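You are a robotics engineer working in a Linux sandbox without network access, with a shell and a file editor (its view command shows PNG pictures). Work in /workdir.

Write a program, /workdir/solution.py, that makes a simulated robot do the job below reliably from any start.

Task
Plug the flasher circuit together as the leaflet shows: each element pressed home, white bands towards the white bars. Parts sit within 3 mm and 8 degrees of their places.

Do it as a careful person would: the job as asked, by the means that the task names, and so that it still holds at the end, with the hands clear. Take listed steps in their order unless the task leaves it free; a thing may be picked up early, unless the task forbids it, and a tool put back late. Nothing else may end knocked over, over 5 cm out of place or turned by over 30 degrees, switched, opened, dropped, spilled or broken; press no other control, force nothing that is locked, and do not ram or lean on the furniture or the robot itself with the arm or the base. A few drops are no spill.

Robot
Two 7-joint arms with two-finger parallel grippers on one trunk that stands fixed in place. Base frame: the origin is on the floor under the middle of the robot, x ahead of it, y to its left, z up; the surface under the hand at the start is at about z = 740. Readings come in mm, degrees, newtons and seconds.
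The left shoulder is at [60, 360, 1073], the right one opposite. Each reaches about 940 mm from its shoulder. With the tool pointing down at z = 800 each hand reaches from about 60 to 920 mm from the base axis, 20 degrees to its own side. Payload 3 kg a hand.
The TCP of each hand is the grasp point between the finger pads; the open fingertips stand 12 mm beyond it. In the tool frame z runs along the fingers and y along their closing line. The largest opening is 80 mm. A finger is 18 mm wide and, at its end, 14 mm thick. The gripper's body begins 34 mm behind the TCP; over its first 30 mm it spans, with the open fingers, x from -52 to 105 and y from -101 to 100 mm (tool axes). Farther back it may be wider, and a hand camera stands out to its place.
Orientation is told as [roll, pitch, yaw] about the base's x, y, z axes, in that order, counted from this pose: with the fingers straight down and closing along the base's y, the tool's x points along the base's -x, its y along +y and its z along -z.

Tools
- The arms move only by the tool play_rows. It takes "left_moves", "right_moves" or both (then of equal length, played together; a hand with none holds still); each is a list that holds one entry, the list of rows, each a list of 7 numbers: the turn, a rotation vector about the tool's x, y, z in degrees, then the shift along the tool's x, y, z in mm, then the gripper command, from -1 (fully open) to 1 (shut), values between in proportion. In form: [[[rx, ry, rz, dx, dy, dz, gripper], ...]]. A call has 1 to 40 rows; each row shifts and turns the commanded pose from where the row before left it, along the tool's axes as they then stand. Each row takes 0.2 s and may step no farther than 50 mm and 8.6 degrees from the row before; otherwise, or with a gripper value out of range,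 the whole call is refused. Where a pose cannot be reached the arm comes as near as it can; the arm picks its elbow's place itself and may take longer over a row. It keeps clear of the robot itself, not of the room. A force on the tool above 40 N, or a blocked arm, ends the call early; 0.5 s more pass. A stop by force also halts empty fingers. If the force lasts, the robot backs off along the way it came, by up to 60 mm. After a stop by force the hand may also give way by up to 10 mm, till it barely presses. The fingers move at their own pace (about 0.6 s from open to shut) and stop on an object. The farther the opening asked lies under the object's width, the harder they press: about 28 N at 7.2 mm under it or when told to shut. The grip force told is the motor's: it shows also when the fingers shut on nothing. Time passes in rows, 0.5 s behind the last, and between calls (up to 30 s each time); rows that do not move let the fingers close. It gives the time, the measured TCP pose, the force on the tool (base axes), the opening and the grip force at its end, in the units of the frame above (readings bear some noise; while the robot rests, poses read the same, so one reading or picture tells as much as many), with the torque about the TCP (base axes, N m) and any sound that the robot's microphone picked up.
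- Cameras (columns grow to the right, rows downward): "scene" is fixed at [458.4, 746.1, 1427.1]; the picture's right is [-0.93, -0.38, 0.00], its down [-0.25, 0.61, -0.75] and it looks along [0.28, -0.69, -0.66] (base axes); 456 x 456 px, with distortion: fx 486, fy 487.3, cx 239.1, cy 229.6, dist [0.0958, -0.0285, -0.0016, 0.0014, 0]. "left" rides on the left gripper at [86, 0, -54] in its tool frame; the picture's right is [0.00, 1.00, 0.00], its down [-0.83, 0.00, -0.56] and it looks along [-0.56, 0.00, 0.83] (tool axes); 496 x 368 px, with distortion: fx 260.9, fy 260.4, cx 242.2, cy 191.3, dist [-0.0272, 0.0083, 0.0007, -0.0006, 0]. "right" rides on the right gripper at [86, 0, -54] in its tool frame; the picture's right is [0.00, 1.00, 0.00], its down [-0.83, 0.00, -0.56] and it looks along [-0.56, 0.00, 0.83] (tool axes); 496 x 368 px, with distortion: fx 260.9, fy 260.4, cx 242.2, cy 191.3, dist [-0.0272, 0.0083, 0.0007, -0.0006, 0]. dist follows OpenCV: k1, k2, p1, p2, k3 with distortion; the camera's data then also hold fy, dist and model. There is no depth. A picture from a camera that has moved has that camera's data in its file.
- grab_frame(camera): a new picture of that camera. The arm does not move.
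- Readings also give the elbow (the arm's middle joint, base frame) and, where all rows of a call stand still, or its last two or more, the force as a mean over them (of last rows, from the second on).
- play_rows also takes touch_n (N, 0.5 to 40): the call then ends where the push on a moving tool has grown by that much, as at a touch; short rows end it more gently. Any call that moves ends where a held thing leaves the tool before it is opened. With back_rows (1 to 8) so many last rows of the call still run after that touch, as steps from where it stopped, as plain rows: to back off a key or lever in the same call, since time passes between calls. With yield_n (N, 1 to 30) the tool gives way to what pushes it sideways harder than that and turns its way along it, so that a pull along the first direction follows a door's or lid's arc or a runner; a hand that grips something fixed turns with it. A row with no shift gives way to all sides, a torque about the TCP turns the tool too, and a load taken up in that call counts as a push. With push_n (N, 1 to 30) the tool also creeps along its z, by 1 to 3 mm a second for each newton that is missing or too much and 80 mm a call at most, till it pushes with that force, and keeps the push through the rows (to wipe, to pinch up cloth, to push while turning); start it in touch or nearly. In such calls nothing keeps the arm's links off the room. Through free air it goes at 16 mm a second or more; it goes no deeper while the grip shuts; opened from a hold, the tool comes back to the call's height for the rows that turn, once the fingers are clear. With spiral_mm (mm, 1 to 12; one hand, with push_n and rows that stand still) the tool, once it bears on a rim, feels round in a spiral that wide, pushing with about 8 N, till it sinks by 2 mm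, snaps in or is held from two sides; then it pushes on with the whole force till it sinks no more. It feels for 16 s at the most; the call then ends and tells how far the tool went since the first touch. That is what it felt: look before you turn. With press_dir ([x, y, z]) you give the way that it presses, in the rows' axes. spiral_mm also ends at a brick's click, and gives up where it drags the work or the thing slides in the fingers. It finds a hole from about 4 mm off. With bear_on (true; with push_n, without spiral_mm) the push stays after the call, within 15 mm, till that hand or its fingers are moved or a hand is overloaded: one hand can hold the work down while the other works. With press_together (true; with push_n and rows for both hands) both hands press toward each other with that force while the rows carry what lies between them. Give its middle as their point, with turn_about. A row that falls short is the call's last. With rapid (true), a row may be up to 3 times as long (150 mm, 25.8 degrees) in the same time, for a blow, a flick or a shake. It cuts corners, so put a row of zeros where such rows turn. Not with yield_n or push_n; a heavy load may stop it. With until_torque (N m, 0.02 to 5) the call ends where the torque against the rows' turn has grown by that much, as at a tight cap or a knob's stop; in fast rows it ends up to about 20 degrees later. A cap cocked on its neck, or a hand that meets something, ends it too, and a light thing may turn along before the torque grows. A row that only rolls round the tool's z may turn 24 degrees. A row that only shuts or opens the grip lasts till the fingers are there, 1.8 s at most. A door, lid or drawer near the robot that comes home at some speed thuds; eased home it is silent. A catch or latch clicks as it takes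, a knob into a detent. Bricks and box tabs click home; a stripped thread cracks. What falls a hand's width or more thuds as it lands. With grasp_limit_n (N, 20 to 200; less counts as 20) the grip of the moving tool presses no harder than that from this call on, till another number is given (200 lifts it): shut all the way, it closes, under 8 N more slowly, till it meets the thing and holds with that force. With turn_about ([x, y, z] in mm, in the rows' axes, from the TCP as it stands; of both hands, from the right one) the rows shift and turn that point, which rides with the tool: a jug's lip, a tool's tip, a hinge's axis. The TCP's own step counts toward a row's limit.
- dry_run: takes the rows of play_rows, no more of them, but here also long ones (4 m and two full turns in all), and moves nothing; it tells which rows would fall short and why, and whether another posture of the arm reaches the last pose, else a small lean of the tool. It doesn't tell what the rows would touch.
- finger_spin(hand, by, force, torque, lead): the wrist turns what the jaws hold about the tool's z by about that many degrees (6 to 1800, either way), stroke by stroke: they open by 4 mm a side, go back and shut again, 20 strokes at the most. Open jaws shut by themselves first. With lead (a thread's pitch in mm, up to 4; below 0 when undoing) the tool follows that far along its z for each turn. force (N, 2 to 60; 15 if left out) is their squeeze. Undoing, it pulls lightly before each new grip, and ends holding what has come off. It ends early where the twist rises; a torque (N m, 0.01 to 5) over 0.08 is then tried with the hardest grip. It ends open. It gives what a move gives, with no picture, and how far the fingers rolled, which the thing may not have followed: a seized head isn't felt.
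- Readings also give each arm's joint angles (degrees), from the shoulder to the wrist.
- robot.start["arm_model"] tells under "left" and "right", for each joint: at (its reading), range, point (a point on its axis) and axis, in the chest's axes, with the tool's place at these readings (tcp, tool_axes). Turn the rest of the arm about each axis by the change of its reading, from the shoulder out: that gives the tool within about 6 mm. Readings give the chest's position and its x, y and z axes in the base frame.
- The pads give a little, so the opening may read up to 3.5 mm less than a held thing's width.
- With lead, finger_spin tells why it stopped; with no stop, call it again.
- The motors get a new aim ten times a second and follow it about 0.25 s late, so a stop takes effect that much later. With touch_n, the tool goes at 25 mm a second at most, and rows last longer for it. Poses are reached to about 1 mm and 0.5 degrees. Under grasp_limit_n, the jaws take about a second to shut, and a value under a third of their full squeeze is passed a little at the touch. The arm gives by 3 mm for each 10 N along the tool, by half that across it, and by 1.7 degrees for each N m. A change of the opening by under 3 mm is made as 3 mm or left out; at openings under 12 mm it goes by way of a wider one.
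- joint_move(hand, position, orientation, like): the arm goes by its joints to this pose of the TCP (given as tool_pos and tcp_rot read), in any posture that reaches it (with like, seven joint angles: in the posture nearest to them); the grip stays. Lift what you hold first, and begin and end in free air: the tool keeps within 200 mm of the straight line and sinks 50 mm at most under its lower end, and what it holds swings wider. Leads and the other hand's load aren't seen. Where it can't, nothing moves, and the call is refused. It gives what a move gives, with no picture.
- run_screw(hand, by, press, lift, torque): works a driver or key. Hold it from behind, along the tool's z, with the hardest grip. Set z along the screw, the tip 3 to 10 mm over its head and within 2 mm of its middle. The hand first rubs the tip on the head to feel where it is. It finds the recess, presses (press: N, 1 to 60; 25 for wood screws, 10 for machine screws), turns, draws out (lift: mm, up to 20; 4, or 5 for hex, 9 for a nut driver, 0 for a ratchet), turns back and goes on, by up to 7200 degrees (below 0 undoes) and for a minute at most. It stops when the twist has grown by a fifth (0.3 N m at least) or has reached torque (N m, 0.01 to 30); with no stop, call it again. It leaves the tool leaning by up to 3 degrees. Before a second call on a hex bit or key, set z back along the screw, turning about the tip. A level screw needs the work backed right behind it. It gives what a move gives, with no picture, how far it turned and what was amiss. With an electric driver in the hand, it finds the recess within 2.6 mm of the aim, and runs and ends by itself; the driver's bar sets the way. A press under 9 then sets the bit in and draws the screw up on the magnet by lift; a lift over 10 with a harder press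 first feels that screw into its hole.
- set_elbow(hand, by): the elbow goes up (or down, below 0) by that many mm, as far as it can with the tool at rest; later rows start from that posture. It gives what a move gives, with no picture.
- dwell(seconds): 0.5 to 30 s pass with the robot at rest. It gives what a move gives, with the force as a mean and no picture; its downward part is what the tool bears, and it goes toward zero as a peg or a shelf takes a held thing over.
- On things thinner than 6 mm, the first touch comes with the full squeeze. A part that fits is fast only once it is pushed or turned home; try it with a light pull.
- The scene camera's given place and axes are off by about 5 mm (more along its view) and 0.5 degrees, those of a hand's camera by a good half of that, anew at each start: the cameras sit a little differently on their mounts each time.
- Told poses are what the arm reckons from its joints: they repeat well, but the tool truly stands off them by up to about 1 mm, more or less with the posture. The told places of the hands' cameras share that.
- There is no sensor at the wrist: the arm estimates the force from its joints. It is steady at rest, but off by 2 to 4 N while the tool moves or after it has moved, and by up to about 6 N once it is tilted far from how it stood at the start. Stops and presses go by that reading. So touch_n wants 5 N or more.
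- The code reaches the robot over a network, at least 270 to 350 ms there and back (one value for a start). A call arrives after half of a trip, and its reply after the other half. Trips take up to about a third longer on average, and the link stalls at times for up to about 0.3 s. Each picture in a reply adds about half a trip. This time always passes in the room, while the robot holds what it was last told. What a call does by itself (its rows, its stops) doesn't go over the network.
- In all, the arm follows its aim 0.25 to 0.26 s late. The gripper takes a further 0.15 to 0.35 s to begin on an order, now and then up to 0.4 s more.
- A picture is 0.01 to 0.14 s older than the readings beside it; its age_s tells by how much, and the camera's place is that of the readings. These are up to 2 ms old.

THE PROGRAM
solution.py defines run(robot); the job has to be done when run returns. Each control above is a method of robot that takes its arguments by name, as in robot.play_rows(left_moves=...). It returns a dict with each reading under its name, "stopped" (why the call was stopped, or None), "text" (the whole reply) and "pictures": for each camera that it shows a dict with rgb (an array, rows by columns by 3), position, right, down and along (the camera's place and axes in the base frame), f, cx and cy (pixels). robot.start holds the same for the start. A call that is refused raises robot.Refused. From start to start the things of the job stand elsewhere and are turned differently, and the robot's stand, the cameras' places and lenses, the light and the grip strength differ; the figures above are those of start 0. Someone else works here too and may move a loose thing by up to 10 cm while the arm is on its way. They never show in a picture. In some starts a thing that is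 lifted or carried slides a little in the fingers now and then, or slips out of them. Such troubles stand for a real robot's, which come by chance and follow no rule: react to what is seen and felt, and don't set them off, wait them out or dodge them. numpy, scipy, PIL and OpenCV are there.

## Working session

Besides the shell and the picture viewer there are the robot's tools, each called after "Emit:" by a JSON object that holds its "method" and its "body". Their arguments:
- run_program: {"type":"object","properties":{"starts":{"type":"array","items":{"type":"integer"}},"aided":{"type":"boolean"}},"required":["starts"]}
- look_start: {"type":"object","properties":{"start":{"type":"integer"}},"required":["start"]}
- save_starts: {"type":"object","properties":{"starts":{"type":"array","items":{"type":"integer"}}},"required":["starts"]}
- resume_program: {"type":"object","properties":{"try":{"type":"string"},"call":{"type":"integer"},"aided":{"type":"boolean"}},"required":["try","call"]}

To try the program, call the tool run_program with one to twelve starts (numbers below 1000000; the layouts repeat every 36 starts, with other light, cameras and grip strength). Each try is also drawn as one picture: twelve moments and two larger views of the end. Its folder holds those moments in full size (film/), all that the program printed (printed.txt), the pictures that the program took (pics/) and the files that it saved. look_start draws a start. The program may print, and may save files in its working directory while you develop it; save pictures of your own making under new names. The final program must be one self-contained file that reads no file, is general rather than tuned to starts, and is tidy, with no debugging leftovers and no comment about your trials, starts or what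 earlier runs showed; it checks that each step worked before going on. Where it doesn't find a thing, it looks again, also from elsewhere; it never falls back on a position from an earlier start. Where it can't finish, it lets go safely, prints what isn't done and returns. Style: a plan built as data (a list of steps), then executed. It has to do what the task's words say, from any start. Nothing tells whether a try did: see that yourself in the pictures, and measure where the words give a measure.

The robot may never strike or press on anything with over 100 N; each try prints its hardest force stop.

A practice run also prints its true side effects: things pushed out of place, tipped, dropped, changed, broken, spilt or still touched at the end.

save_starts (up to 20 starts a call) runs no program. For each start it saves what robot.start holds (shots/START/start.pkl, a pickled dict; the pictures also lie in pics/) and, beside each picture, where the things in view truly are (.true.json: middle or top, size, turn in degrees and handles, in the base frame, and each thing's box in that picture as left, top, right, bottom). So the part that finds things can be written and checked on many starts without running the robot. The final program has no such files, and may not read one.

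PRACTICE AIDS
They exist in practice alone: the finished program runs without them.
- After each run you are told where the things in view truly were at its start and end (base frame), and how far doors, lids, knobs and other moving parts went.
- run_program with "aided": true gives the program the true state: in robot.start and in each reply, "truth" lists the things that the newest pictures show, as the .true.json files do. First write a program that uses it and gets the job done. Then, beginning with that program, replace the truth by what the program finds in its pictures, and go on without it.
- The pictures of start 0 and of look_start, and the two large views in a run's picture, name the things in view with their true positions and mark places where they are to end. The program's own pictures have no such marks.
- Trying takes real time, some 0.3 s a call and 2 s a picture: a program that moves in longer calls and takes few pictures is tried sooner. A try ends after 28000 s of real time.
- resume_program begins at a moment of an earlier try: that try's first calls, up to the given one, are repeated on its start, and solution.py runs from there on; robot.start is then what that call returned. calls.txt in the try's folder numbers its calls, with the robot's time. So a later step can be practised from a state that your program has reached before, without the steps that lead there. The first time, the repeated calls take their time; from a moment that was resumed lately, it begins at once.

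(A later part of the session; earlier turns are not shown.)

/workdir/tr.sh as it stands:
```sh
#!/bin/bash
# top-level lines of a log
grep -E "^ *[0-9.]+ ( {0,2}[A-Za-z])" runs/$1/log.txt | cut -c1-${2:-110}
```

Emit:
{"method": "run_program", "body": {"starts": [173,153,154,144,146,147,148,149,158,159,163,168]}}

```text
start 173: the program ran to its end; ended at 3299 s after 1216 calls; force stops 9, the hardest at 40 N; side effects: none; picture: runs/035_start173/film.png
truly, at the start (base frame, mm): supply block middle [887.0, 284.0, 759.0], turned -107.0 degrees; fuse element middle [676.0, -175.0, 766.0], turned 90.0 degrees; key element middle [551.0, 253.0, 755.0], turned 34.0 degrees; diode element middle [831.0, -295.0, 755.0], turned -100.0 degrees; small resistor element middle [464.0, 10.0, 749.0], turned -25.0 degrees; small resistor element middle [781.0, -175.0, 765.0], turned -1.0 degrees; large resistor element middle [835.0, 182.0, 755.0], turned 97.0 degrees; large resistor element middle [741.0, -304.0, 755.0], turned -95.0 degrees; red lamp element middle [487.0, -233.0, 749.0], turned 13.0 degrees; green lamp element middle [676.0, 225.0, 768.0], turned -90.0 degrees; capacitor element middle [674.0, 267.0, 755.0], turned -150.0 degrees; capacitor element middle [833.0, 73.0, 755.0], turned -89.0 degrees; transistor element middle [690.0, -318.0, 754.0], turned -90.0 degrees; transistor element middle [793.0, 255.0, 755.0], turned -100.0 degrees; link plug middle [853.0, 339.0, 752.0], turned -7.0 degrees; link plug middle [543.0, -21.0, 750.0], turned 23.0 degrees
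truly, at the end (base frame, mm): supply block middle [679.0, 128.0, 774.0], turned -97.0 degrees; fuse element middle [741.0, 121.0, 775.0], turned -97.0 degrees; key element middle [766.0, 75.0, 776.0], turned -97.0 degrees; diode element middle [611.0, 93.0, 775.0], turned -97.0 degrees; small resistor element middle [715.0, -105.0, 775.0], turned 84.0 degrees; small resistor element middle [731.0, 34.0, 775.0], turned -97.0 degrees; large resistor element middle [726.0, -13.0, 775.0], turned 84.0 degrees; large resistor element middle [720.0, -58.0, 775.0], turned 84.0 degrees; red lamp element middle [685.0, 39.0, 778.0], turned -97.0 degrees; green lamp element middle [669.0, -100.0, 778.0], turned -97.0 degrees; capacitor element middle [649.0, -62.0, 777.0], turned -97.0 degrees; capacitor element middle [657.0, 7.0, 777.0], turned -97.0 degrees; transistor element middle [613.0, -93.0, 776.0], turned -96.0 degrees; transistor element middle [630.0, 46.0, 776.0], turned -96.0 degrees; link plug middle [598.0, -21.0, 773.0], turned 83.0 degrees; link plug middle [755.0, -39.0, 773.0], turned -97.0 degrees
=

start 153: the program ran to its end; ended at 2187 s after 871 calls; force stops 1, the hardest at 40 N; side effects: none; picture: runs/035_start153/film.png
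truly, at the start (base frame, mm): supply block middle [622.0, 191.0, 764.0], turned -3.0 degrees; fuse element middle [626.0, -275.0, 766.0], turned 90.0 degrees; key element middle [507.0, 119.0, 755.0], turned -144.0 degrees; diode element middle [594.0, -423.0, 749.0], turned 0.0 degrees; small resistor element middle [514.0, 22.0, 755.0], turned 162.0 degrees; small resistor element middle [680.0, -242.0, 755.0], turned 93.0 degrees; large resistor element middle [779.0, 80.0, 755.0], turned 135.0 degrees; large resistor element middle [638.0, -321.0, 755.0], turned -89.0 degrees; red lamp element middle [458.0, -385.0, 749.0], turned -59.0 degrees; green lamp element middle [626.0, 125.0, 768.0], turned -90.0 degrees; capacitor element middle [715.0, 200.0, 768.0], turned 89.0 degrees; capacitor element middle [753.0, -244.0, 755.0], turned 85.0 degrees; transistor element middle [787.0, -400.0, 755.0], turned -83.0 degrees; transistor element middle [792.0, -163.0, 755.0], turned 84.0 degrees; link plug middle [682.0, 236.0, 752.0], turned -81.0 degrees; link plug middle [428.0, -214.0, 746.0], turned 137.0 degrees
truly, at the end (base frame, mm): supply block middle [629.0, 41.0, 774.0], turned -88.0 degrees; fuse element middle [691.0, 43.0, 775.0], turned 92.0 degrees; key element middle [723.0, 2.0, 776.0], turned 92.0 degrees; diode element middle [567.0, -3.0, 775.0], turned -87.0 degrees; small resistor element middle [700.0, -184.0, 775.0], turned 92.0 degrees; small resistor element middle [694.0, -44.0, 775.0], turned 92.0 degrees; large resistor element middle [698.0, -137.0, 775.0], turned -88.0 degrees; large resistor element middle [696.0, -91.0, 775.0], turned -88.0 degrees; red lamp element middle [648.0, -45.0, 778.0], turned -88.0 degrees;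 green lamp element middle [654.0, -185.0, 778.0], turned -88.0 degrees; capacitor element middle [626.0, -81.0, 777.0], turned 92.0 degrees; capacitor element middle [628.0, -151.0, 777.0], turned -88.0 degrees; transistor element middle [593.0, -47.0, 776.0], turned -88.0 degrees; transistor element middle [598.0, -187.0, 776.0], turned -88.0 degrees; link plug middle [571.0, -118.0, 773.0], turned -88.0 degrees; link plug middle [729.0, -113.0, 773.0], turned -88.0 degrees
=

start 154: the program ran to its end; ended at 2057 s after 863 calls; force stops 1, the hardest at 40 N; side effects: none; picture: runs/035_start154/film.png
truly, at the start (base frame, mm): supply block middle [702.0, 213.0, 760.0], turned -65.0 degrees; fuse element middle [708.0, -225.0, 766.0], turned -179.0 degrees; key element middle [522.0, -56.0, 755.0], turned -79.0 degrees; diode element middle [652.0, -272.0, 755.0], turned 6.0 degrees; small resistor element middle [480.0, 271.0, 752.0], turned -180.0 degrees; small resistor element middle [789.0, -147.0, 755.0], turned -146.0 degrees; large resistor element middle [793.0, 169.0, 765.0], turned -133.0 degrees; large resistor element middle [738.0, -361.0, 755.0], turned -107.0 degrees; red lamp element middle [583.0, -190.0, 755.0], turned -139.0 degrees; green lamp element middle [698.0, 146.0, 755.0], turned -5.0 degrees; capacitor element middle [599.0, 214.0, 755.0], turned 12.0 degrees; capacitor element middle [768.0, -225.0, 767.0], turned 0.0 degrees; transistor element middle [832.0, -348.0, 753.0], turned 0.0 degrees; transistor element middle [788.0, 116.0, 755.0], turned -99.0 degrees; link plug middle [806.0, 301.0, 752.0], turned -64.0 degrees; link plug middle [472.0, -155.0, 746.0], turned 179.0 degrees
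truly, at the end (base frame, mm): supply block middle [634.0, 81.0, 774.0], turned -93.0 degrees; fuse element middle [696.0, 79.0, 775.0], turned 88.0 degrees; key element middle [724.0, 36.0, 776.0], turned -91.0 degrees; diode element middle [569.0, 42.0, 775.0], turned -93.0 degrees; small resistor element middle [687.0, -148.0, 775.0], turned -92.0 degrees; small resistor element middle [693.0, -8.0, 775.0], turned 88.0 degrees; large resistor element middle [691.0, -55.0, 775.0], turned -92.0 degrees; large resistor element middle [689.0, -101.0, 775.0], turned 87.0 degrees; red lamp element middle [647.0, -6.0, 778.0], turned -92.0 degrees; green lamp element middle [641.0, -146.0, 778.0], turned -93.0 degrees; capacitor element middle [619.0, -110.0, 777.0], turned -92.0 degrees; capacitor element middle [621.0, -40.0, 777.0], turned 88.0 degrees; transistor element middle [591.0, -4.0, 776.0], turned -92.0 degrees; transistor element middle [585.0, -144.0, 776.0], turned -93.0 degrees; link plug middle [722.0, -79.0, 773.0], turned 88.0 degrees; link plug middle [564.0, -73.0, 773.0], turned -92.0 degrees
=

start 144: the program ran to its end; ended at 1418 s after 650 calls; force stops 0; side effects: none; picture: runs/035_start144/film.png
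truly, at the start (base frame, mm): supply block middle [854.0, 390.0, 760.0], turned -45.0 degrees; fuse element middle [837.0, -61.0, 755.0], turned -11.0 degrees; key element middle [533.0, 59.0, 752.0], turned 9.0 degrees; diode element middle [738.0, -227.0, 755.0], turned -3.0 degrees; small resistor element middle [578.0, 382.0, 755.0], turned -71.0 degrees; small resistor element middle [744.0, -125.0, 765.0], turned -90.0 degrees; large resistor element middle [834.0, 177.0, 755.0], turned 30.0 degrees; large resistor element middle [647.0, -246.0, 755.0], turned -32.0 degrees; red lamp element middle [499.0, -176.0, 749.0], turned 92.0 degrees; green lamp element middle [676.0, 275.0, 768.0], turned -90.0 degrees; capacitor element middle [729.0, 385.0, 755.0], turned 73.0 degrees; capacitor element middle [818.0, -125.0, 767.0], turned 0.0 degrees; transistor element middle [790.0, -169.0, 755.0], turned 148.0 degrees; transistor element middle [837.0, 232.0, 755.0], turned -110.0 degrees; link plug middle [858.0, 112.0, 752.0], turned -49.0 degrees; link plug middle [595.0, -93.0, 752.0], turned 173.0 degrees
truly, at the end (base frame, mm): supply block middle [685.0, 187.0, 774.0], turned -90.0 degrees; fuse element middle [747.0, 187.0, 775.0], turned 90.0 degrees; key element middle [777.0, 145.0, 776.0], turned 90.0 degrees; diode element middle [621.0, 145.0, 775.0], turned -90.0 degrees; small resistor element middle [748.0, -40.0, 775.0], turned 90.0 degrees; small resistor element middle [747.0, 100.0, 775.0], turned 90.0 degrees; large resistor element middle [747.0, 53.0, 775.0], turned 90.0 degrees; large resistor element middle [747.0, 7.0, 775.0], turned 90.0 degrees; red lamp element middle [701.0, 100.0, 778.0], turned -90.0 degrees; green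 lamp element middle [702.0, -40.0, 778.0], turned -89.0 degrees; capacitor element middle [678.0, -5.0, 777.0], turned -90.0 degrees; capacitor element middle [677.0, 65.0, 777.0], turned 90.0 degrees; transistor element middle [645.0, 100.0, 776.0], turned -90.0 degrees; transistor element middle [646.0, -40.0, 776.0], turned -90.0 degrees; link plug middle [621.0, 30.0, 773.0], turned 90.0 degrees; link plug middle [779.0, 30.0, 773.0], turned -90.0 degrees
=

start 146: the program ran to its end; ended at 1208 s after 580 calls; force stops 0; side effects: none; picture: runs/035_start146/film.png
truly, at the start (base frame, mm): supply block middle [669.0, 272.0, 763.0], turned -179.0 degrees; fuse element middle [608.0, -233.0, 766.0], turned 141.0 degrees; key element middle [511.0, 189.0, 755.0], turned -111.0 degrees; diode element middle [791.0, -293.0, 765.0], turned 35.0 degrees; small resistor element middle [498.0, 285.0, 755.0], turned -177.0 degrees; small resistor element middle [686.0, -191.0, 755.0], turned 53.0 degrees; large resistor element middle [694.0, 175.0, 765.0], turned -90.0 degrees; large resistor element middle [763.0, -354.0, 755.0], turned -82.0 degrees; red lamp element middle [457.0, -87.0, 749.0], turned -162.0 degrees; green lamp element middle [595.0, 170.0, 768.0], turned 50.0 degrees; capacitor element middle [728.0, 290.0, 755.0], turned 173.0 degrees; capacitor element middle [768.0, -225.0, 767.0], turned 0.0 degrees; transistor element middle [617.0, -343.0, 755.0], turned -76.0 degrees; transistor element middle [793.0, 1.0, 755.0], turned -27.0 degrees; link plug middle [696.0, 224.0, 752.0], turned 0.0 degrees; link plug middle [359.0, -293.0, 746.0], turned 90.0 degrees
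truly, at the end (base frame, mm): supply block middle [635.0, 87.0, 774.0], turned -90.0 degrees; fuse element middle [697.0, 87.0, 775.0], turned 90.0 degrees; key element middle [727.0, 45.0, 776.0], turned -90.0 degrees; diode element middle [571.0, 45.0, 775.0], turned -90.0 degrees; small resistor element middle [697.0, 0.0, 775.0], turned 90.0 degrees; small resistor element middle [697.0, -140.0, 775.0], turned 90.0 degrees; large resistor element middle [697.0, -47.0, 775.0], turned -90.0 degrees; large resistor element middle [697.0, -93.0, 775.0], turned -89.0 degrees; red lamp element middle [651.0, 0.0, 778.0], turned -90.0 degrees; green lamp element middle [651.0, -140.0, 778.0], turned -90.0 degrees; capacitor element middle [627.0, -105.0, 777.0], turned -90.0 degrees; capacitor element middle [627.0, -35.0, 777.0], turned 90.0 degrees; transistor element middle [595.0, -140.0, 776.0], turned -90.0 degrees; transistor element middle [595.0, 0.0, 776.0], turned -90.0 degrees; link plug middle [729.0, -70.0, 773.0], turned -90.0 degrees; link plug middle [571.0, -70.0, 773.0], turned -90.0 degrees
=

start 147: the program ran to its end; ended at 1293 s after 619 calls; force stops 0; side effects: none; picture: runs/035_start147/film.png
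truly, at the start (base frame, mm): supply block middle [804.0, 355.0, 762.0], turned -23.0 degrees; fuse element middle [626.0, -175.0, 766.0], turned 90.0 degrees; key element middle [511.0, 159.0, 755.0], turned 29.0 degrees; diode element middle [615.0, -294.0, 755.0], turned 155.0 degrees; small resistor element middle [454.0, 113.0, 749.0], turned -75.0 degrees; small resistor element middle [694.0, -175.0, 765.0], turned -90.0 degrees; large resistor element middle [792.0, 141.0, 755.0], turned 169.0 degrees; large resistor element middle [603.0, -217.0, 755.0], turned 173.0 degrees; red lamp element middle [488.0, -294.0, 753.0], turned -180.0 degrees; green lamp element middle [626.0, 225.0, 768.0], turned -90.0 degrees; capacitor element middle [690.0, 262.0, 755.0], turned 77.0 degrees; capacitor element middle [773.0, -139.0, 755.0], turned -179.0 degrees; transistor element middle [711.0, -277.0, 755.0], turned -78.0 degrees; transistor element middle [758.0, 196.0, 755.0], turned -179.0 degrees; link plug middle [788.0, 267.0, 752.0], turned 174.0 degrees; link plug middle [519.0, -150.0, 752.0], turned -168.0 degrees
truly, at the end (base frame, mm): supply block middle [636.0, 137.0, 774.0], turned -90.0 degrees; fuse element middle [698.0, 137.0, 775.0], turned -90.0 degrees; key element middle [727.0, 95.0, 776.0], turned 90.0 degrees; diode element middle [571.0, 95.0, 775.0], turned -90.0 degrees; small resistor element middle [697.0, -90.0, 775.0], turned 90.0 degrees; small resistor element middle [697.0, 50.0, 775.0], turned 90.0 degrees; large resistor element middle [697.0, 3.0, 775.0], turned -90.0 degrees; large resistor element middle [697.0, -43.0, 775.0], turned -90.0 degrees; red lamp element middle [651.0, 50.0, 778.0], turned -90.0 degrees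; green lamp element middle [651.0, -90.0, 778.0], turned -90.0 degrees; capacitor element middle [627.0, 15.0, 777.0], turned 90.0 degrees; capacitor element middle [627.0, -55.0, 777.0], turned -90.0 degrees; transistor element middle [595.0, 50.0, 776.0], turned -90.0 degrees; transistor element middle [595.0, -90.0, 776.0], turned -90.0 degrees; link plug middle [571.0, -20.0, 773.0], turned 90.0 degrees; link plug middle [729.0, -20.0, 773.0], turned 90.0 degrees
=

start 148: the program ran to its end; ended at 1460 s after 664 calls; force stops 0; side effects: none; picture: runs/035_start148/film.png
truly, at the start (base frame, mm): supply block middle [834.0, 263.0, 760.0], turned 154.0 degrees; fuse element middle [620.0, -140.0, 755.0], turned 98.0 degrees; key element middle [450.0, 213.0, 749.0], turned -52.0 degrees; diode element middle [714.0, -292.0, 755.0], turned -123.0 degrees; small resistor element middle [459.0, 309.0, 749.0], turned 103.0 degrees; small resistor element middle [792.0, -87.0, 755.0], turned 14.0 degrees; large resistor element middle [778.0, 192.0, 755.0], turned -127.0 degrees; large resistor element middle [676.0, -222.0, 755.0], turned 87.0 degrees; red lamp element middle [507.0, -205.0, 755.0], turned -179.0 degrees; green lamp element middle [630.0, 189.0, 755.0], turned 56.0 degrees; capacitor element middle [589.0, 336.0, 755.0], turned -169.0 degrees; capacitor element middle [767.0, -139.0, 755.0], turned 158.0 degrees; transistor element middle [797.0, 7.0, 755.0], turned 138.0 degrees; transistor element middle [777.0, 82.0, 755.0], turned -39.0 degrees; link plug middle [646.0, 309.0, 763.0], turned -99.0 degrees; link plug middle [451.0, -50.0, 746.0], turned 173.0 degrees
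truly, at the end (base frame, mm): supply block middle [635.0, 137.0, 774.0], turned -90.0 degrees; fuse element middle [697.0, 137.0, 775.0], turned -90.0 degrees; key element middle [727.0, 95.0, 776.0], turned -90.0 degrees; diode element middle [571.0, 95.0, 775.0], turned -90.0 degrees; small resistor element middle [697.0, 50.0, 775.0], turned -90.0 degrees; small resistor element middle [697.0, -90.0, 775.0], turned 90.0 degrees; large resistor element middle [697.0, -43.0, 775.0], turned 90.0 degrees; large resistor element middle [697.0, 3.0, 775.0], turned -90.0 degrees; red lamp element middle [651.0, 50.0, 778.0], turned -90.0 degrees; green lamp element middle [651.0, -90.0, 778.0], turned -90.0 degrees; capacitor element middle [627.0, 15.0, 777.0], turned 90.0 degrees; capacitor element middle [627.0, -55.0, 777.0], turned -90.0 degrees; transistor element middle [595.0, -90.0, 776.0], turned -89.0 degrees; transistor element middle [595.0, 50.0, 776.0], turned -90.0 degrees; link plug middle [729.0, -20.0, 773.0], turned 90.0 degrees; link plug middle [571.0, -20.0, 773.0], turned -90.0 degrees
=

start 149: the program ran to its end; ended at 1260 s after 622 calls; force stops 0; side effects: none; picture: runs/035_start149/film.png
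truly, at the start (base frame, mm): supply block middle [884.0, 338.0, 755.0], turned -127.0 degrees; fuse element middle [691.0, -112.0, 765.0], turned -94.0 degrees; key element middle [574.0, 246.0, 755.0], turned -153.0 degrees; diode element middle [784.0, -236.0, 755.0], turned -30.0 degrees; small resistor element middle [568.0, 92.0, 755.0], turned 159.0 degrees; small resistor element middle [773.0, -136.0, 765.0], turned -12.0 degrees; large resistor element middle [788.0, 240.0, 755.0], turned -45.0 degrees; large resistor element middle [863.0, -247.0, 755.0], turned 5.0 degrees; red lamp element middle [542.0, 19.0, 753.0], turned -169.0 degrees; green lamp element middle [676.0, 275.0, 768.0], turned -90.0 degrees; capacitor element middle [814.0, 317.0, 755.0], turned -100.0 degrees; capacitor element middle [818.0, -125.0, 767.0], turned 0.0 degrees; transistor element middle [709.0, -247.0, 755.0], turned -152.0 degrees; transistor element middle [842.0, 172.0, 755.0], turned 90.0 degrees; link plug middle [701.0, 396.0, 752.0], turned -10.0 degrees; link plug middle [544.0, -183.0, 751.0], turned -128.0 degrees
truly, at the end (base frame, mm): supply block middle [685.0, 187.0, 774.0], turned -90.0 degrees; fuse element middle [747.0, 187.0, 775.0], turned -90.0 degrees; key element middle [777.0, 145.0, 776.0], turned -91.0 degrees; diode element middle [621.0, 145.0, 775.0], turned -90.0 degrees; small resistor element middle [747.0, 100.0, 775.0], turned 90.0 degrees; small resistor element middle [747.0, -40.0, 775.0], turned 90.0 degrees; large resistor element middle [747.0, 7.0, 775.0], turned -90.0 degrees; large resistor element middle [747.0, 53.0, 775.0], turned 90.0 degrees; red lamp element middle [701.0, 100.0, 778.0], turned -90.0 degrees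; green lamp element middle [701.0, -40.0, 778.0], turned -90.0 degrees; capacitor element middle [677.0, -5.0, 777.0], turned 90.0 degrees; capacitor element middle [677.0, 65.0, 777.0], turned 90.0 degrees; transistor element middle [645.0, 100.0, 776.0], turned -90.0 degrees; transistor element middle [645.0, -40.0, 776.0], turned -90.0 degrees; link plug middle [621.0, 30.0, 773.0], turned 90.0 degrees; link plug middle [779.0, 30.0, 773.0], turned -90.0 degrees
=

start 158: the program ran to its end; ended at 1455 s after 690 calls; force stops 0; side effects: none; picture: runs/035_start158/film.png
truly, at the start (base frame, mm): supply block middle [738.0, 207.0, 758.0], turned -49.0 degrees; fuse element middle [626.0, -225.0, 766.0], turned 90.0 degrees; key element middle [516.0, 162.0, 755.0], turned -70.0 degrees; diode element middle [626.0, -348.0, 755.0], turned -170.0 degrees; small resistor element middle [485.0, 260.0, 749.0], turned 14.0 degrees; small resistor element middle [676.0, -253.0, 755.0], turned -4.0 degrees; large resistor element middle [789.0, 43.0, 755.0], turned 0.0 degrees; large resistor element middle [809.0, -351.0, 755.0], turned -1.0 degrees; red lamp element middle [436.0, -87.0, 749.0], turned -31.0 degrees; green lamp element middle [626.0, 175.0, 768.0], turned -90.0 degrees; capacitor element middle [668.0, 219.0, 755.0], turned 77.0 degrees; capacitor element middle [784.0, -182.0, 755.0], turned -5.0 degrees; transistor element middle [726.0, -355.0, 755.0], turned -111.0 degrees; transistor element middle [794.0, -40.0, 755.0], turned -9.0 degrees; link plug middle [809.0, 293.0, 752.0], turned -139.0 degrees; link plug middle [496.0, -161.0, 752.0], turned 57.0 degrees
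truly, at the end (base frame, mm): supply block middle [635.0, 87.0, 774.0], turned -90.0 degrees; fuse element middle [697.0, 87.0, 775.0], turned -90.0 degrees; key element middle [727.0, 45.0, 776.0], turned -91.0 degrees; diode element middle [571.0, 46.0, 775.0], turned -91.0 degrees; small resistor element middle [697.0, 0.0, 775.0], turned -90.0 degrees; small resistor element middle [696.0, -140.0, 775.0], turned 90.0 degrees; large resistor element middle [696.0, -47.0, 775.0], turned -90.0 degrees; large resistor element middle [696.0, -93.0, 775.0], turned -90.0 degrees; red lamp element middle [651.0, 0.0, 778.0], turned -90.0 degrees; green lamp element middle [650.0, -140.0, 778.0], turned -90.0 degrees; capacitor element middle [627.0, -35.0, 777.0], turned 90.0 degrees; capacitor element middle [626.0, -105.0, 777.0], turned -90.0 degrees; transistor element middle [594.0, -139.0, 776.0], turned -90.0 degrees; transistor element middle [595.0, 1.0, 776.0], turned -91.0 degrees; link plug middle [570.0, -69.0, 773.0], turned -90.0 degrees; link plug middle [728.0, -70.0, 773.0], turned -91.0 degrees
=

start 159: the program ran to its end; ended at 1499 s after 702 calls; force stops 0; side effects: none; picture: runs/035_start159/film.png
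truly, at the start (base frame, mm): supply block middle [864.0, 256.0, 756.0], turned 26.0 degrees; fuse element middle [632.0, -238.0, 755.0], turned 73.0 degrees; key element middle [517.0, -38.0, 755.0], turned -107.0 degrees; diode element middle [758.0, -379.0, 755.0], turned -15.0 degrees; small resistor element middle [506.0, 217.0, 755.0], turned -173.0 degrees; small resistor element middle [782.0, -135.0, 755.0], turned 178.0 degrees; large resistor element middle [785.0, 44.0, 755.0], turned -163.0 degrees; large resistor element middle [662.0, -358.0, 765.0], turned 35.0 degrees; red lamp element middle [513.0, -251.0, 755.0], turned 124.0 degrees; green lamp element middle [634.0, 117.0, 768.0], turned -19.0 degrees; capacitor element middle [610.0, 233.0, 755.0], turned 132.0 degrees; capacitor element middle [794.0, -212.0, 755.0], turned 11.0 degrees; transistor element middle [823.0, -376.0, 755.0], turned 0.0 degrees; transistor element middle [745.0, 94.0, 755.0], turned -4.0 degrees; link plug middle [825.0, 163.0, 751.0], turned 2.0 degrees; link plug middle [451.0, 31.0, 746.0], turned 113.0 degrees
truly, at the end (base frame, mm): supply block middle [635.0, 36.0, 774.0], turned -90.0 degrees; fuse element middle [697.0, 36.0, 775.0], turned -90.0 degrees; key element middle [727.0, -6.0, 776.0], turned -90.0 degrees; diode element middle [571.0, -6.0, 775.0], turned -90.0 degrees; small resistor element middle [697.0, -191.0, 775.0], turned 90.0 degrees; small resistor element middle [697.0, -51.0, 775.0], turned -90.0 degrees; large resistor element middle [697.0, -144.0, 775.0], turned -90.0 degrees; large resistor element middle [697.0, -98.0, 775.0], turned 90.0 degrees; red lamp element middle [651.0, -51.0, 778.0], turned -90.0 degrees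; green lamp element middle [651.0, -191.0, 778.0], turned -90.0 degrees; capacitor element middle [627.0, -86.0, 777.0], turned -90.0 degrees; capacitor element middle [627.0, -156.0, 777.0], turned 90.0 degrees; transistor element middle [595.0, -51.0, 776.0], turned -90.0 degrees; transistor element middle [595.0, -191.0, 776.0], turned -90.0 degrees; link plug middle [571.0, -121.0, 773.0], turned -90.0 degrees; link plug middle [729.0, -121.0, 773.0], turned -90.0 degrees
=

start 163: the program ran to its end; ended at 1324 s after 610 calls; force stops 0; side effects: none; picture: runs/035_start163/film.png
truly, at the start (base frame, mm): supply block middle [620.0, 315.0, 760.0], turned -52.0 degrees; fuse element middle [626.0, -125.0, 766.0], turned 90.0 degrees; key element middle [423.0, 187.0, 749.0], turned -159.0 degrees; diode element middle [760.0, -256.0, 755.0], turned 117.0 degrees; small resistor element middle [418.0, 113.0, 749.0], turned -64.0 degrees; small resistor element middle [694.0, -125.0, 765.0], turned -90.0 degrees; large resistor element middle [694.0, 275.0, 765.0], turned -90.0 degrees; large resistor element middle [674.0, -192.0, 765.0], turned -158.0 degrees; red lamp element middle [482.0, 59.0, 751.0], turned -151.0 degrees; green lamp element middle [618.0, 240.0, 755.0], turned 49.0 degrees; capacitor element middle [769.0, 306.0, 755.0], turned 29.0 degrees; capacitor element middle [793.0, -53.0, 755.0], turned 26.0 degrees; transistor element middle [788.0, -162.0, 755.0], turned -83.0 degrees; transistor element middle [774.0, 175.0, 755.0], turned 5.0 degrees; link plug middle [759.0, 376.0, 752.0], turned 172.0 degrees; link plug middle [467.0, -178.0, 746.0], turned 112.0 degrees
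truly, at the end (base frame, mm): supply block middle [636.0, 187.0, 774.0], turned -90.0 degrees; fuse element middle [698.0, 187.0, 775.0], turned -90.0 degrees; key element middle [728.0, 145.0, 776.0], turned -90.0 degrees; diode element middle [572.0, 145.0, 775.0], turned -90.0 degrees; small resistor element middle [697.0, -40.0, 775.0], turned -90.0 degrees; small resistor element middle [698.0, 100.0, 775.0], turned 90.0 degrees; large resistor element middle [698.0, 53.0, 775.0], turned -90.0 degrees; large resistor element middle [698.0, 7.0, 775.0], turned -90.0 degrees; red lamp element middle [652.0, 100.0, 778.0], turned -90.0 degrees; green lamp element middle [651.0, -40.0, 778.0], turned -90.0 degrees; capacitor element middle [628.0, 65.0, 777.0], turned -90.0 degrees; capacitor element middle [628.0, -5.0, 777.0], turned -90.0 degrees; transistor element middle [595.0, -40.0, 776.0], turned -90.0 degrees; transistor element middle [596.0, 100.0, 776.0], turned -89.0 degrees; link plug middle [730.0, 30.0, 773.0], turned -90.0 degrees; link plug middle [572.0, 30.0, 773.0], turned -90.0 degrees
=

start 168: the program ran to its end; ended at 1458 s after 702 calls; force stops 0; side effects: none; picture: runs/035_start168/film.png
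truly, at the start (base frame, mm): supply block middle [739.0, 348.0, 760.0], turned -1.0 degrees; fuse element middle [626.0, -175.0, 766.0], turned 90.0 degrees; key element middle [443.0, 334.0, 749.0], turned -81.0 degrees; diode element middle [677.0, -297.0, 755.0], turned 129.0 degrees; small resistor element middle [490.0, 130.0, 753.0], turned -180.0 degrees; small resistor element middle [772.0, -57.0, 755.0], turned 15.0 degrees; large resistor element middle [773.0, 179.0, 755.0], turned -177.0 degrees; large resistor element middle [622.0, -221.0, 755.0], turned 96.0 degrees; red lamp element middle [501.0, -216.0, 755.0], turned 166.0 degrees; green lamp element middle [786.0, 25.0, 755.0], turned 37.0 degrees; capacitor element middle [595.0, 257.0, 755.0], turned 77.0 degrees; capacitor element middle [792.0, -140.0, 755.0], turned 22.0 degrees; transistor element middle [770.0, -296.0, 755.0], turned 86.0 degrees; transistor element middle [768.0, 225.0, 766.0], turned -90.0 degrees; link plug middle [684.0, 332.0, 752.0], turned 88.0 degrees; link plug middle [497.0, 38.0, 752.0], turned 61.0 degrees
truly, at the end (base frame, mm): supply block middle [635.0, 137.0, 774.0], turned -90.0 degrees; fuse element middle [697.0, 137.0, 775.0], turned -90.0 degrees; key element middle [727.0, 95.0, 776.0], turned 90.0 degrees; diode element middle [571.0, 95.0, 775.0], turned -90.0 degrees; small resistor element middle [697.0, 50.0, 775.0], turned -90.0 degrees; small resistor element middle [698.0, -90.0, 775.0], turned -90.0 degrees; large resistor element middle [698.0, -43.0, 775.0], turned 90.0 degrees; large resistor element middle [697.0, 3.0, 775.0], turned 91.0 degrees; red lamp element middle [651.0, 50.0, 778.0], turned -90.0 degrees; green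 lamp element middle [652.0, -90.0, 778.0], turned -90.0 degrees; capacitor element middle [627.0, 15.0, 777.0], turned 90.0 degrees; capacitor element middle [628.0, -55.0, 777.0], turned -90.0 degrees; transistor element middle [596.0, -90.0, 776.0], turned -89.0 degrees; transistor element middle [595.0, 50.0, 776.0], turned -90.0 degrees; link plug middle [572.0, -20.0, 773.0], turned -90.0 degrees; link plug middle [730.0, -20.0, 773.0], turned 90.0 degrees
=
```

```bash
cd /workdir && for s in 173 153 154 144 146 147 148 149 158 159 163 168; do echo "== $s snaps $(grep -c 'heard.*snap' runs/035_start$s/log.txt) $(tail -1 runs/035_start$s/log.txt)"; ./tr.sh 035_start$s 130 | grep -vE "hand: pick|END| board \[" ; grep -E "heard.*(thud|crack)|stopped: [a-z]" runs/035_start$s/log.txt | cut -c1-140 | head -12; done
```

```text
== 173 snaps 16  3298.9 END wall 6731 cpu 168
  110.2   yellow resistor: slide it off its rail
 1499.0   yellow resistor: slide it off its rail
 3298.9 All elements are plugged in.
  153.7       play right stopped: stopped in row 3 (right hand): the force on the tool changed by as much as was asked; the commanded pose n
 1563.0       play right stopped: stopped in row 9 (right hand): the force on the tool passed its limit at 40 N (the readings are from after
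 1588.4       play right stopped: stopped in row 14 (right hand): the force on the tool passed its limit at 40 N (the readings are from afte
 1620.2       play right stopped: stopped in row 20 (right hand): the force on the tool passed its limit at 40 N (the readings are from afte
 1646.6       play right stopped: stopped in row 19 (right hand): the force on the tool passed its limit at 40 N (the readings are from afte
 1668.0       play right stopped: stopped in row 18 (right hand): the force on the tool passed its limit at 40 N (the readings are from afte
 1699.2       play right stopped: stopped in row 19 (left hand): the force on the tool passed its limit at 40 N (the readings are from after
 1738.8       play right stopped: stopped in row 13 (right hand): the force on the tool passed its limit at 40 N (the readings are from afte
== 153 snaps 16  2186.3 END wall 4006 cpu 106
  108.7   capacitor: slide it off its rail
 1026.1   the link does not lie as expected
 2186.3 All elements are plugged in.
  822.3       play left stopped: stopped in row 19 (right hand): the force on the tool passed its limit at 40 N (the readings are from after
 1232.8       play right stopped: stopped in row 4 (right hand): the force on the tool changed by as much as was asked; the commanded pose n
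 1645.3       play right stopped: stopped in row 3 (right hand): the force on the tool changed by as much as was asked; the commanded pose n
== 154 snaps 16  2056.6 END wall 3710 cpu 107
   79.7   fuse: slide it off its rail
 2056.6 All elements are plugged in.
  158.3       play right stopped: stopped in row 1 (left hand): the force on the tool passed its limit at 40 N (the readings are from after 
== 144 snaps 16  1418.0 END wall 2093 cpu 83
 1418.0 All elements are plugged in.
  753.7       play left stopped: stopped in row 5 (left hand): the force on the tool changed by as much as was asked; the commanded pose now
== 146 snaps 16  1208.0 END wall 1735 cpu 69
  387.3   the left arm was stopped on its way: stopped (left hand): the held thing left the tool; the commanded pose is now the me
 1208.0 All elements are plugged in.
  349.2       play right stopped: stopped in row 3 (right hand): the held thing left the tool; the commanded pose is now the measured one he
== 147 snaps 16  1292.6 END wall 1887 cpu 87
  972.3   no clear way for the right arm
 1292.6 All elements are plugged in.
== 148 snaps 16  1459.5 END wall 2097 cpu 82
  357.6   the yellow resistor does not lie as expected
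  386.4   the yellow resistor is not in the fingers
 1459.5 All elements are plugged in.
== 149 snaps 16  1259.9 END wall 1880 cpu 79
  975.9   the fuse does not lie as expected
 1259.9 All elements are plugged in.
== 158 snaps 16  1454.8 END wall 2062 cpu 83
  720.1   no room to grasp the capacitor so
 1454.8 All elements are plugged in.
== 159 snaps 16  1499.1 END wall 2198 cpu 95
  711.5   the fingers did not get round the capacitor
 1499.1 All elements are plugged in.
  711.5       play right stopped: stopped in row 4 (right hand): the force on the tool changed by as much as was asked; the commanded pose n
  793.4       play right stopped: stopped in row 3 (right hand): the force on the tool changed by as much as was asked; the commanded pose n
== 163 snaps 16  1323.7 END wall 1889 cpu 79
 1323.7 All elements are plugged in.
== 168 snaps 16  1457.7 END wall 2126 cpu 89
  270.5   no room to grasp the yellow resistor so
 1457.7 All elements are plugged in.
  939.7       play right stopped: stopped in row 3 (right hand): the force on the tool changed by as much as was asked; the commanded pose n
```

View /workdir/runs/035_start173/film.png

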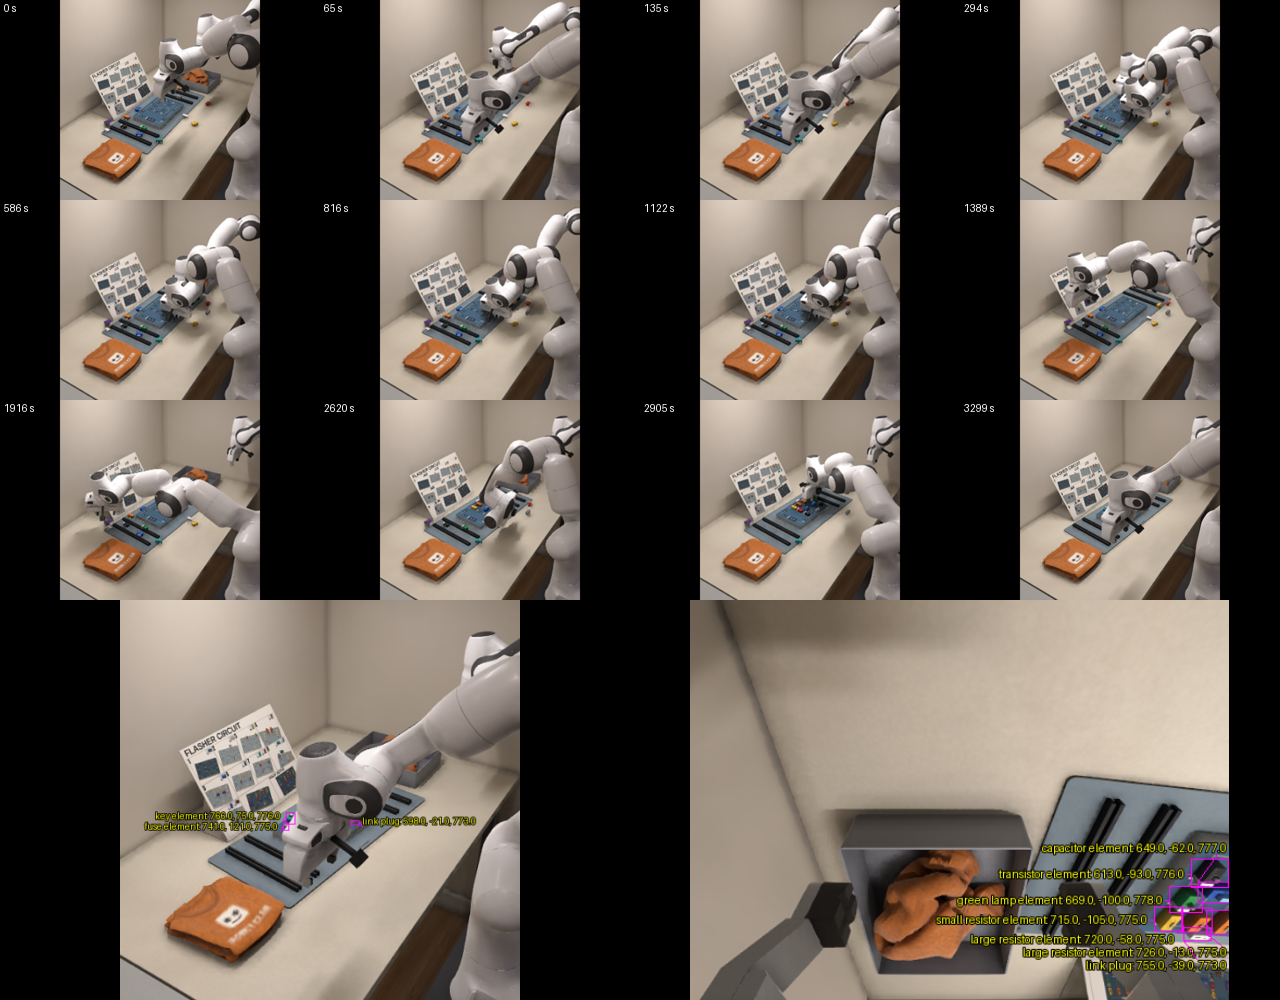

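```bash
cd /workdir && grep -E "shove at|press 25 None|stopped: s|board \[|slide it|search" runs/035_start173/log.txt | cut -c1-135 | awk '!/shove at/ || NR%6==0' | sed -n 1,100p
```

```text
   79.0 board [699.9  25.6 770.4] 0.06 {'left': array([-0.3,  0.3,  0.5]), 'right': array([ 0.3, -0.3, -1. ])}
   79.0     search 16 -> [('red l', [-211.0, -257.0, -20.0], 1.17, 0.48), ('green', [-24.0, 200.0, -0.0], 1.48, 0.6), ('diode', [126.0,
  110.2   yellow resistor: slide it off its rail
  153.7       play right stopped: stopped in row 3 (right hand): the force on the tool changed by as much as was asked; the commanded p
  189.8       press 25 None heard None | stopped in row 5 (left hand): the force on the tool passed its limit at 40 N (the readings are
  194.6       shove at [ 103.8 -199.2   -8. ] [1.9 0.1 0.5] [-2.   0.3  4.4]
  197.4       press 25 None heard None | None | z 760.1 [-17.    4.6  26. ]
  222.1       shove at [  98.1 -200.5   -5.8] [15.4  1.7 -0.7] [-16.1   4.5  27.2]
  250.8       shove at [  89.2 -201.    -4.2] [ 31.3  10.8 -10.4] [-17.2   4.1  28.7]
  279.5       shove at [  78.9 -201.4   -3.4] [23.8 -7.8 -2.4] [-14.1   2.1  24.2]
  308.2       shove at [  68.2 -201.3   -2.9] [19.9  2.3  4.7] [-14.7   2.   23.5]
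  336.9       shove at [  57.1 -202.    -2.9] [29.8 -6.8 -1.2] [-15.7   2.7  24.8]
  365.6       shove at [  46.8 -201.7   -3.1] [18.5 -3.1  2. ] [-15.4   3.   24.8]
  394.4       shove at [  36.2 -202.1   -2.7] [19.6 -3.6  4.8] [-15.4   2.4  24.4]
  423.1       shove at [  24.9 -202.1   -2.7] [22.6 -2.8  5.3] [-15.7   3.2  24.4]
  451.8       shove at [  14.5 -201.2   -2.8] [13.4  0.8  5.9] [-15.3   3.4  23.8]
  480.6       shove at [   3.6 -201.3   -2.7] [19.2 -3.2  5.7] [-17.4   5.   25.2]
  509.3       shove at [  -7.8 -201.5   -2.6] [21.8 -1.4  4.7] [-17.9   5.   25.5]
  538.0       shove at [ -18.5 -201.7   -2.9] [20.  -2.   5.4] [-16.7   3.6  23.8]
  566.7       shove at [ -28.8 -201.8   -2.6] [21.7 -1.2  1.6] [-17.2   4.5  24.7]
  595.5       shove at [ -39.5 -202.2   -2.8] [23.  -0.8  1.8] [-17.8   5.   25. ]
  624.2       shove at [ -50.7 -202.1   -3.1] [24.3 -0.8 -0.3] [-18.1   4.6  25.4]
  652.9       shove at [ -60.1 -201.9   -2.8] [30.6 -8.6 -3.4] [-18.2   4.9  26.4]
  681.6       shove at [ -70.  -201.9   -2.4] [20.3 -2.   4.1] [-16.3   3.6  23.6]
  710.3       shove at [ -81.  -201.5   -2.5] [22.2 -0.6  3.7] [-16.9   4.3  24.5]
  739.1       shove at [ -91.9 -201.6   -2.7] [23.  -0.8  3.6] [-17.3   4.6  25.1]
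  767.8       shove at [-102.8 -201.5   -2.5] [18.8  3.6  7.4] [-16.9   3.7  24.6]
  796.5       shove at [-112.9 -201.6   -2.5] [21.6 -2.8  5.8] [-17.3   4.4  24.9]
  825.2       shove at [-126.5 -202.3   -4.9] [17.3 -5.2  0.1] [-17.5   4.9  25.4]
  853.9       shove at [-132.  -200.9   -3.9] [20.7  7.8  0.9] [-16.6   3.8  24. ]
  882.6       shove at [-133.  -201.    -3.6] [26.1  3.4 -0.6] [-18.6   4.6  26. ]
  911.4       shove at [-133.9 -200.5   -3.1] [24.6  8.1  1.3] [-18.7   3.4  25.4]
  940.1       shove at [-135.  -200.8   -2.4] [32.2 -7.4 -1.6] [-19.4   4.3  26.1]
  968.8       shove at [-135.8 -200.7   -2.6] [22.7  6.8  4.2] [-21.1   4.1  27.6]
  997.5       shove at [-137.1 -200.8   -2.2] [33.4 -4.3  0.2] [-18.9   3.   23.9]
 1026.2       shove at [-137.6 -200.7   -2.4] [30.3 -4.8  3.8] [-19.2   3.4  23.5]
 1054.9       shove at [-138.5 -200.8   -2.6] [32.  -1.9  1.9] [-18.9   3.4  23.2]
 1083.6       shove at [-139.3 -200.6   -2.7] [32.1 -5.1  0.3] [-19.6   3.   24.4]
 1112.3       shove at [-139.7 -200.3   -3.1] [29.3 -9.1  1. ] [-19.1   2.6  23.4]
 1141.0       shove at [-140.3 -200.7   -3.5] [19.1 11.8  0.7] [-19.3   3.   23.8]
 1169.7       shove at [-141.2 -200.1   -3.5] [24.1  7.1  0.3] [-20.5   3.3  24.9]
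 1198.5       shove at [-142.2 -200.4   -3.3] [24.3 11.7  0.6] [-20.3   2.7  24.6]
 1227.2       shove at [-142.8 -200.4   -2.2] [32.  -0.7 -0.9] [-20.    3.2  24.1]
 1255.9       shove at [-143.6 -200.5   -2.5] [32.2 -2.3  0.1] [-20.2   3.4  24. ]
 1284.6       shove at [-144.5 -200.3   -2.1] [32.2 -1.3  2.8] [-20.1   3.3  23.4]
 1313.3       shove at [-145.5 -200.3   -2.7] [34.2 -4.   0.5] [-21.4   3.3  24.5]
 1342.1       shove at [-146.3 -200.2   -2.5] [33.9 -4.   0.6] [-21.2   2.9  24.4]
 1446.2 board [685.8  16.9 770.3] -5.01 {'left': array([-0.4,  0.3,  0.6]), 'right': array([ 0.4, -0.3, -1.2])}
 1446.2     search 16 -> [('red l', [-176.0, -265.0, -21.0], 1.23, 0.51), ('green', [-33.0, 200.0, -0.0], 1.47, 0.48), ('diode', [117.0
 1499.0   yellow resistor: slide it off its rail
 1524.3       press 25 None heard None | stopped in row 5 (left hand): the force on the tool passed its limit at 40 N (the readings are
 1531.8       press 25 None heard None | None | z 760.5 [-14.6   9.1  25.6]
 1551.0       shove at [-126.7 -199.9   -7.4] [ 18.8 -14.5  -6.1] [-13.5   7.9  25.4]
 1563.0       play right stopped: stopped in row 9 (right hand): the force on the tool passed its limit at 40 N (the readings are from 
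 1565.8       press 25 None heard None | None | z 760.5 [-13.7   6.5  25.6]
 1570.5       shove at [-127.2 -199.5   -7. ] [4.4 1.4 2. ] [-13.8   6.7  26.3]
 1588.4       play right stopped: stopped in row 14 (right hand): the force on the tool passed its limit at 40 N (the readings are from
 1591.2       press 25 None heard None | None | z 760.5 [-11.6   4.   24.5]
 1620.2       play right stopped: stopped in row 20 (right hand): the force on the tool passed its limit at 40 N (the readings are from
 1622.9       press 25 None heard None | None | z 760.4 [-11.3   3.6  23.9]
 1642.1       shove at [-130.2 -201.9   -5.4] [17.5  1.6 -0.8] [-11.8   3.9  23.3]
 1646.6       play right stopped: stopped in row 19 (right hand): the force on the tool passed its limit at 40 N (the readings are from
 1649.4       press 25 None heard None | None | z 760.5 [-12.5   5.9  25.7]
 1663.8       shove at [-130.4 -200.9   -5.8] [12.4  0.5  1.1] [-12.3   6.   25.4]
 1668.0       play right stopped: stopped in row 18 (right hand): the force on the tool passed its limit at 40 N (the readings are from
 1670.7       press 25 None heard None | None | z 760.5 [-11.4   4.   24.8]
 1685.1       shove at [-130.6 -200.9   -6.6] [ 8.3 -0.4  2.5] [-11.4   4.   24.5]
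 1699.2       play right stopped: stopped in row 19 (left hand): the force on the tool passed its limit at 40 N (the readings are from 
 1702.0       press 25 None heard None | None | z 760.5 [-13.4   4.5  26.3]
 1706.8       shove at [-131.5 -200.8   -6.7] [ 7.1 -0.5 -0.1] [-12.9   4.4  25.8]
 1735.5       shove at [-133.6 -200.8   -4. ] [24.2  8.1 -3.4] [-16.5   7.4  26.5]
 1738.8       play right stopped: stopped in row 13 (right hand): the force on the tool passed its limit at 40 N (the readings are from
 1741.6       press 25 None heard None | None | z 760.7 [-13.4   6.8  24.3]
 1756.0       shove at [-133.7 -200.5   -7.1] [14.1  3.8 -1.8] [-13.3   6.5  24.5]
 1784.7       shove at [-137.  -200.    -4.7] [30.5 -2.3 -1.8] [-17.8   7.9  24. ]
 1886.8 board [682.4  16.  770.2] -6.3 {'left': array([-0.3,  0.3,  0.6]), 'right': array([ 0.3, -0.3, -1.2])}
 1886.8     search 16 -> [('red l', [-178.0, -266.0, -20.0], 1.22, 0.44), ('green', [-36.0, 200.0, -0.0], 1.43, 0.55), ('diode', [116.0
```

```bash
cd /workdir && grep -B14 -A14 "no clear way" runs/035_start147/log.txt | cut -c1-160; echo; grep -B8 -A16 "held thing left" runs/035_start146/log.txt | cut -c1-160 | head -70
```

```text
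  934.8       refit/sits red lamp v[95] d[-1.2 -0.4  2.5 -4.  -0.5  0.5] s1.34 m0.35
  934.8   green lamp, left hand: pick, plug
  934.8     pick [-24.8 200.   -0.7] up[0. 0. 1.] (1, 0, -1, 0) w18.0 open28 rough=False cost0.1 tilt1
  940.2       refit/pick green lamp v[96] d[-0.8  0.1 -0.3 -0.9 -1.1 -1.2] s1.20 m0.48
  945.8       shut left 17.3
  947.0       lifted 4.8 1.4
  948.7     plug step 11 tilt0 cost0.1
  952.4       refit/check_hold green lamp v[97] d[-0.3 -0.   1.  -0.1 -1.4  0.5] s0.93 m0.02
  952.4       seat off [-1.2 -0.2  0.8 -0.   0.1 -0. ]
  964.3       press 25 3 heard snap | stopped in row 3 (left hand): it sank and bears again, or is held from two sides; the commanded pose is now the measured o
  964.3       -> 0.0 off [-1.7 -0.6 -0.5]
  967.2       refit/sits green lamp v[98] d[-2.5 -0.5  1.9 -3.9 -0.6  0.5] s1.34 m0.21
  967.2   key, right hand: pick, pass, plug
  967.2     pick [-137.1  131.1  -15.2] up[-0.  1. -0.] (0, 225, -1, 0) w36.0 open46 rough=False cost1.3 tilt45
  972.3   no clear way for the right arm
  972.3     recover
  972.3     examine
  988.1       fit key v[99, 100, 101] [-137.2  131.2  -14.8] s1.08 m0.46
  988.1       refit/take_stock key v[101, 100, 99] d[ 0.2 -0.  -0.1  0.2 -0.2 -0.1] s1.10 m0.47
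  988.1   key, left hand: pick, pass, plug
  988.1     pick [-137.2  131.2  -14.8] up[-0.  1. -0.] (0, 240, 1, 0) w36.0 open46 rough=False cost0.6 tilt29
  997.2       refit/pick key v[102] d[ 0.2 -0.3 -0.8 -0.5 -0.8  0.6] s1.28 m0.36
 1003.1       shut left 35.3
 1004.4       lifted 4.7 1.3
 1006.0     pass (1, 345, 1, 4.5)
 1013.1       refit/check_hold key v[103, 104] d[-0.1  0.3  1.1  0.5  0.2  0.2] s0.71 m0.32
 1019.5       shut right 17.3
 1026.5     plug step 12 tilt15 cost0.4
 1031.5       refit/check_hold key v[105] d[ 0.5  0.3  0.2 -0.   0.1 -0.2] s0.57 m0.01

  323.7       -> 0.0 off [-0.6  0.2  0.7]
  326.6       refit/sits yellow resistor v[47] d[-0.9 -0.8 -1.3 -3.5  0.7  1.2] s1.29 m0.16
  326.6   yellow resistor, right hand: pick, lay
  326.6     pick [  32.5 -169.5  -14.8] up[-0. -1.  0.] (0,) w40.6 open51 rough=True cost1.8 tilt4
  332.9       refit/pick yellow resistor v[48] d[-0.1  0.1 -0.  -0.5 -0.1 -0.6] s1.23 m0.65
  339.0       shut right 38.9
  340.3       lifted 4.8 -0.1
  341.9     lay [-210.7   65.   -20.2] up[ 0. -1.  0.]
  349.2       play right stopped: stopped in row 3 (right hand): the held thing left the tool; the commanded pose is now the measured one heard None [ 2.   2.1 
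  351.9       refit/lay yellow resistor v[49] d[  0.3   0.1   7.2  -0.6 -11.5  -0.2] s1.36 m0.56
  351.9     examine
  363.6       fit yellow resistor v[50, 51, 52] [-203.9   64.7  -21.4] s1.33 m0.46
  363.6   yellow resistor, left hand: pick, pass, plug
  363.6     pick [-203.9   64.7  -21.4] up[ 0. -1. -0.] (0, 120, -1, 0) w36.0 open46 rough=False cost0.5 tilt30
  374.5       refit/pick yellow resistor v[53] d[-0.3  0.2  0.7  0.5 -5.9  1.7] s1.44 m0.75
  380.6       shut left 37.3
  381.9       lifted 5.0 3.3
  383.5     lay [-210.7   65.   -20.2] up[ 0. -1.  0.]
  387.3   the left arm was stopped on its way: stopped (left hand): the held thing left the tool; the commanded pose is now the measured one
  387.3     recover
  404.3       refit/take_stock red lamp v[54, 56, 55] d[-0.3  0.2  0.2  0.   0.2  0.7] s1.39 m0.57
  404.3       refit/take_stock key v[54, 56, 55] d[-0.5  0.2 -0.2 -0.4 -1.   0.1] s1.01 m0.60
  404.3     search 1 -> [('yello', [-358.0, 41.0, -18.0], 1.3, 0.48)]
  404.3   yellow resistor, left hand: pick, pass, plug
  404.3     pick [-358.1   40.9  -17.7] up[-0.   0.4 -0.9] (0, 195, 1, 0) w36.0 open46 rough=False cost0.1 tilt10
  413.4       refit/pick yellow resistor v[57] d[ 0.1  0.6  0.6 -0.5 -0.2 -0.5] s1.37 m0.49
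  419.3       shut left 35.6
  420.5       lifted 4.7 2.0
  422.2     pass (1, 0, -1, 0)
  430.7       refit/check_hold yellow resistor v[58, 59] d[ 0.2  1.   0.6  4.4 -0.1 -0. ] s1.01 m0.39
  436.9       shut right 17.2
  444.5     plug step 3 tilt0 cost0.1
  455.4       refit/check_hold yellow resistor v[60] d[ 1.  -0.1 -2.9  0.2 -1.4  0.1] s0.87 m0.26
  455.4       seat off [-0.3 -0.2 -0.1  0.1  0.1 -0. ]
  461.6       press 25 3 heard snap | stopped in row 3 (right hand): it sank and bears again, or is held from two sides; the commanded pose is now the measured 
```

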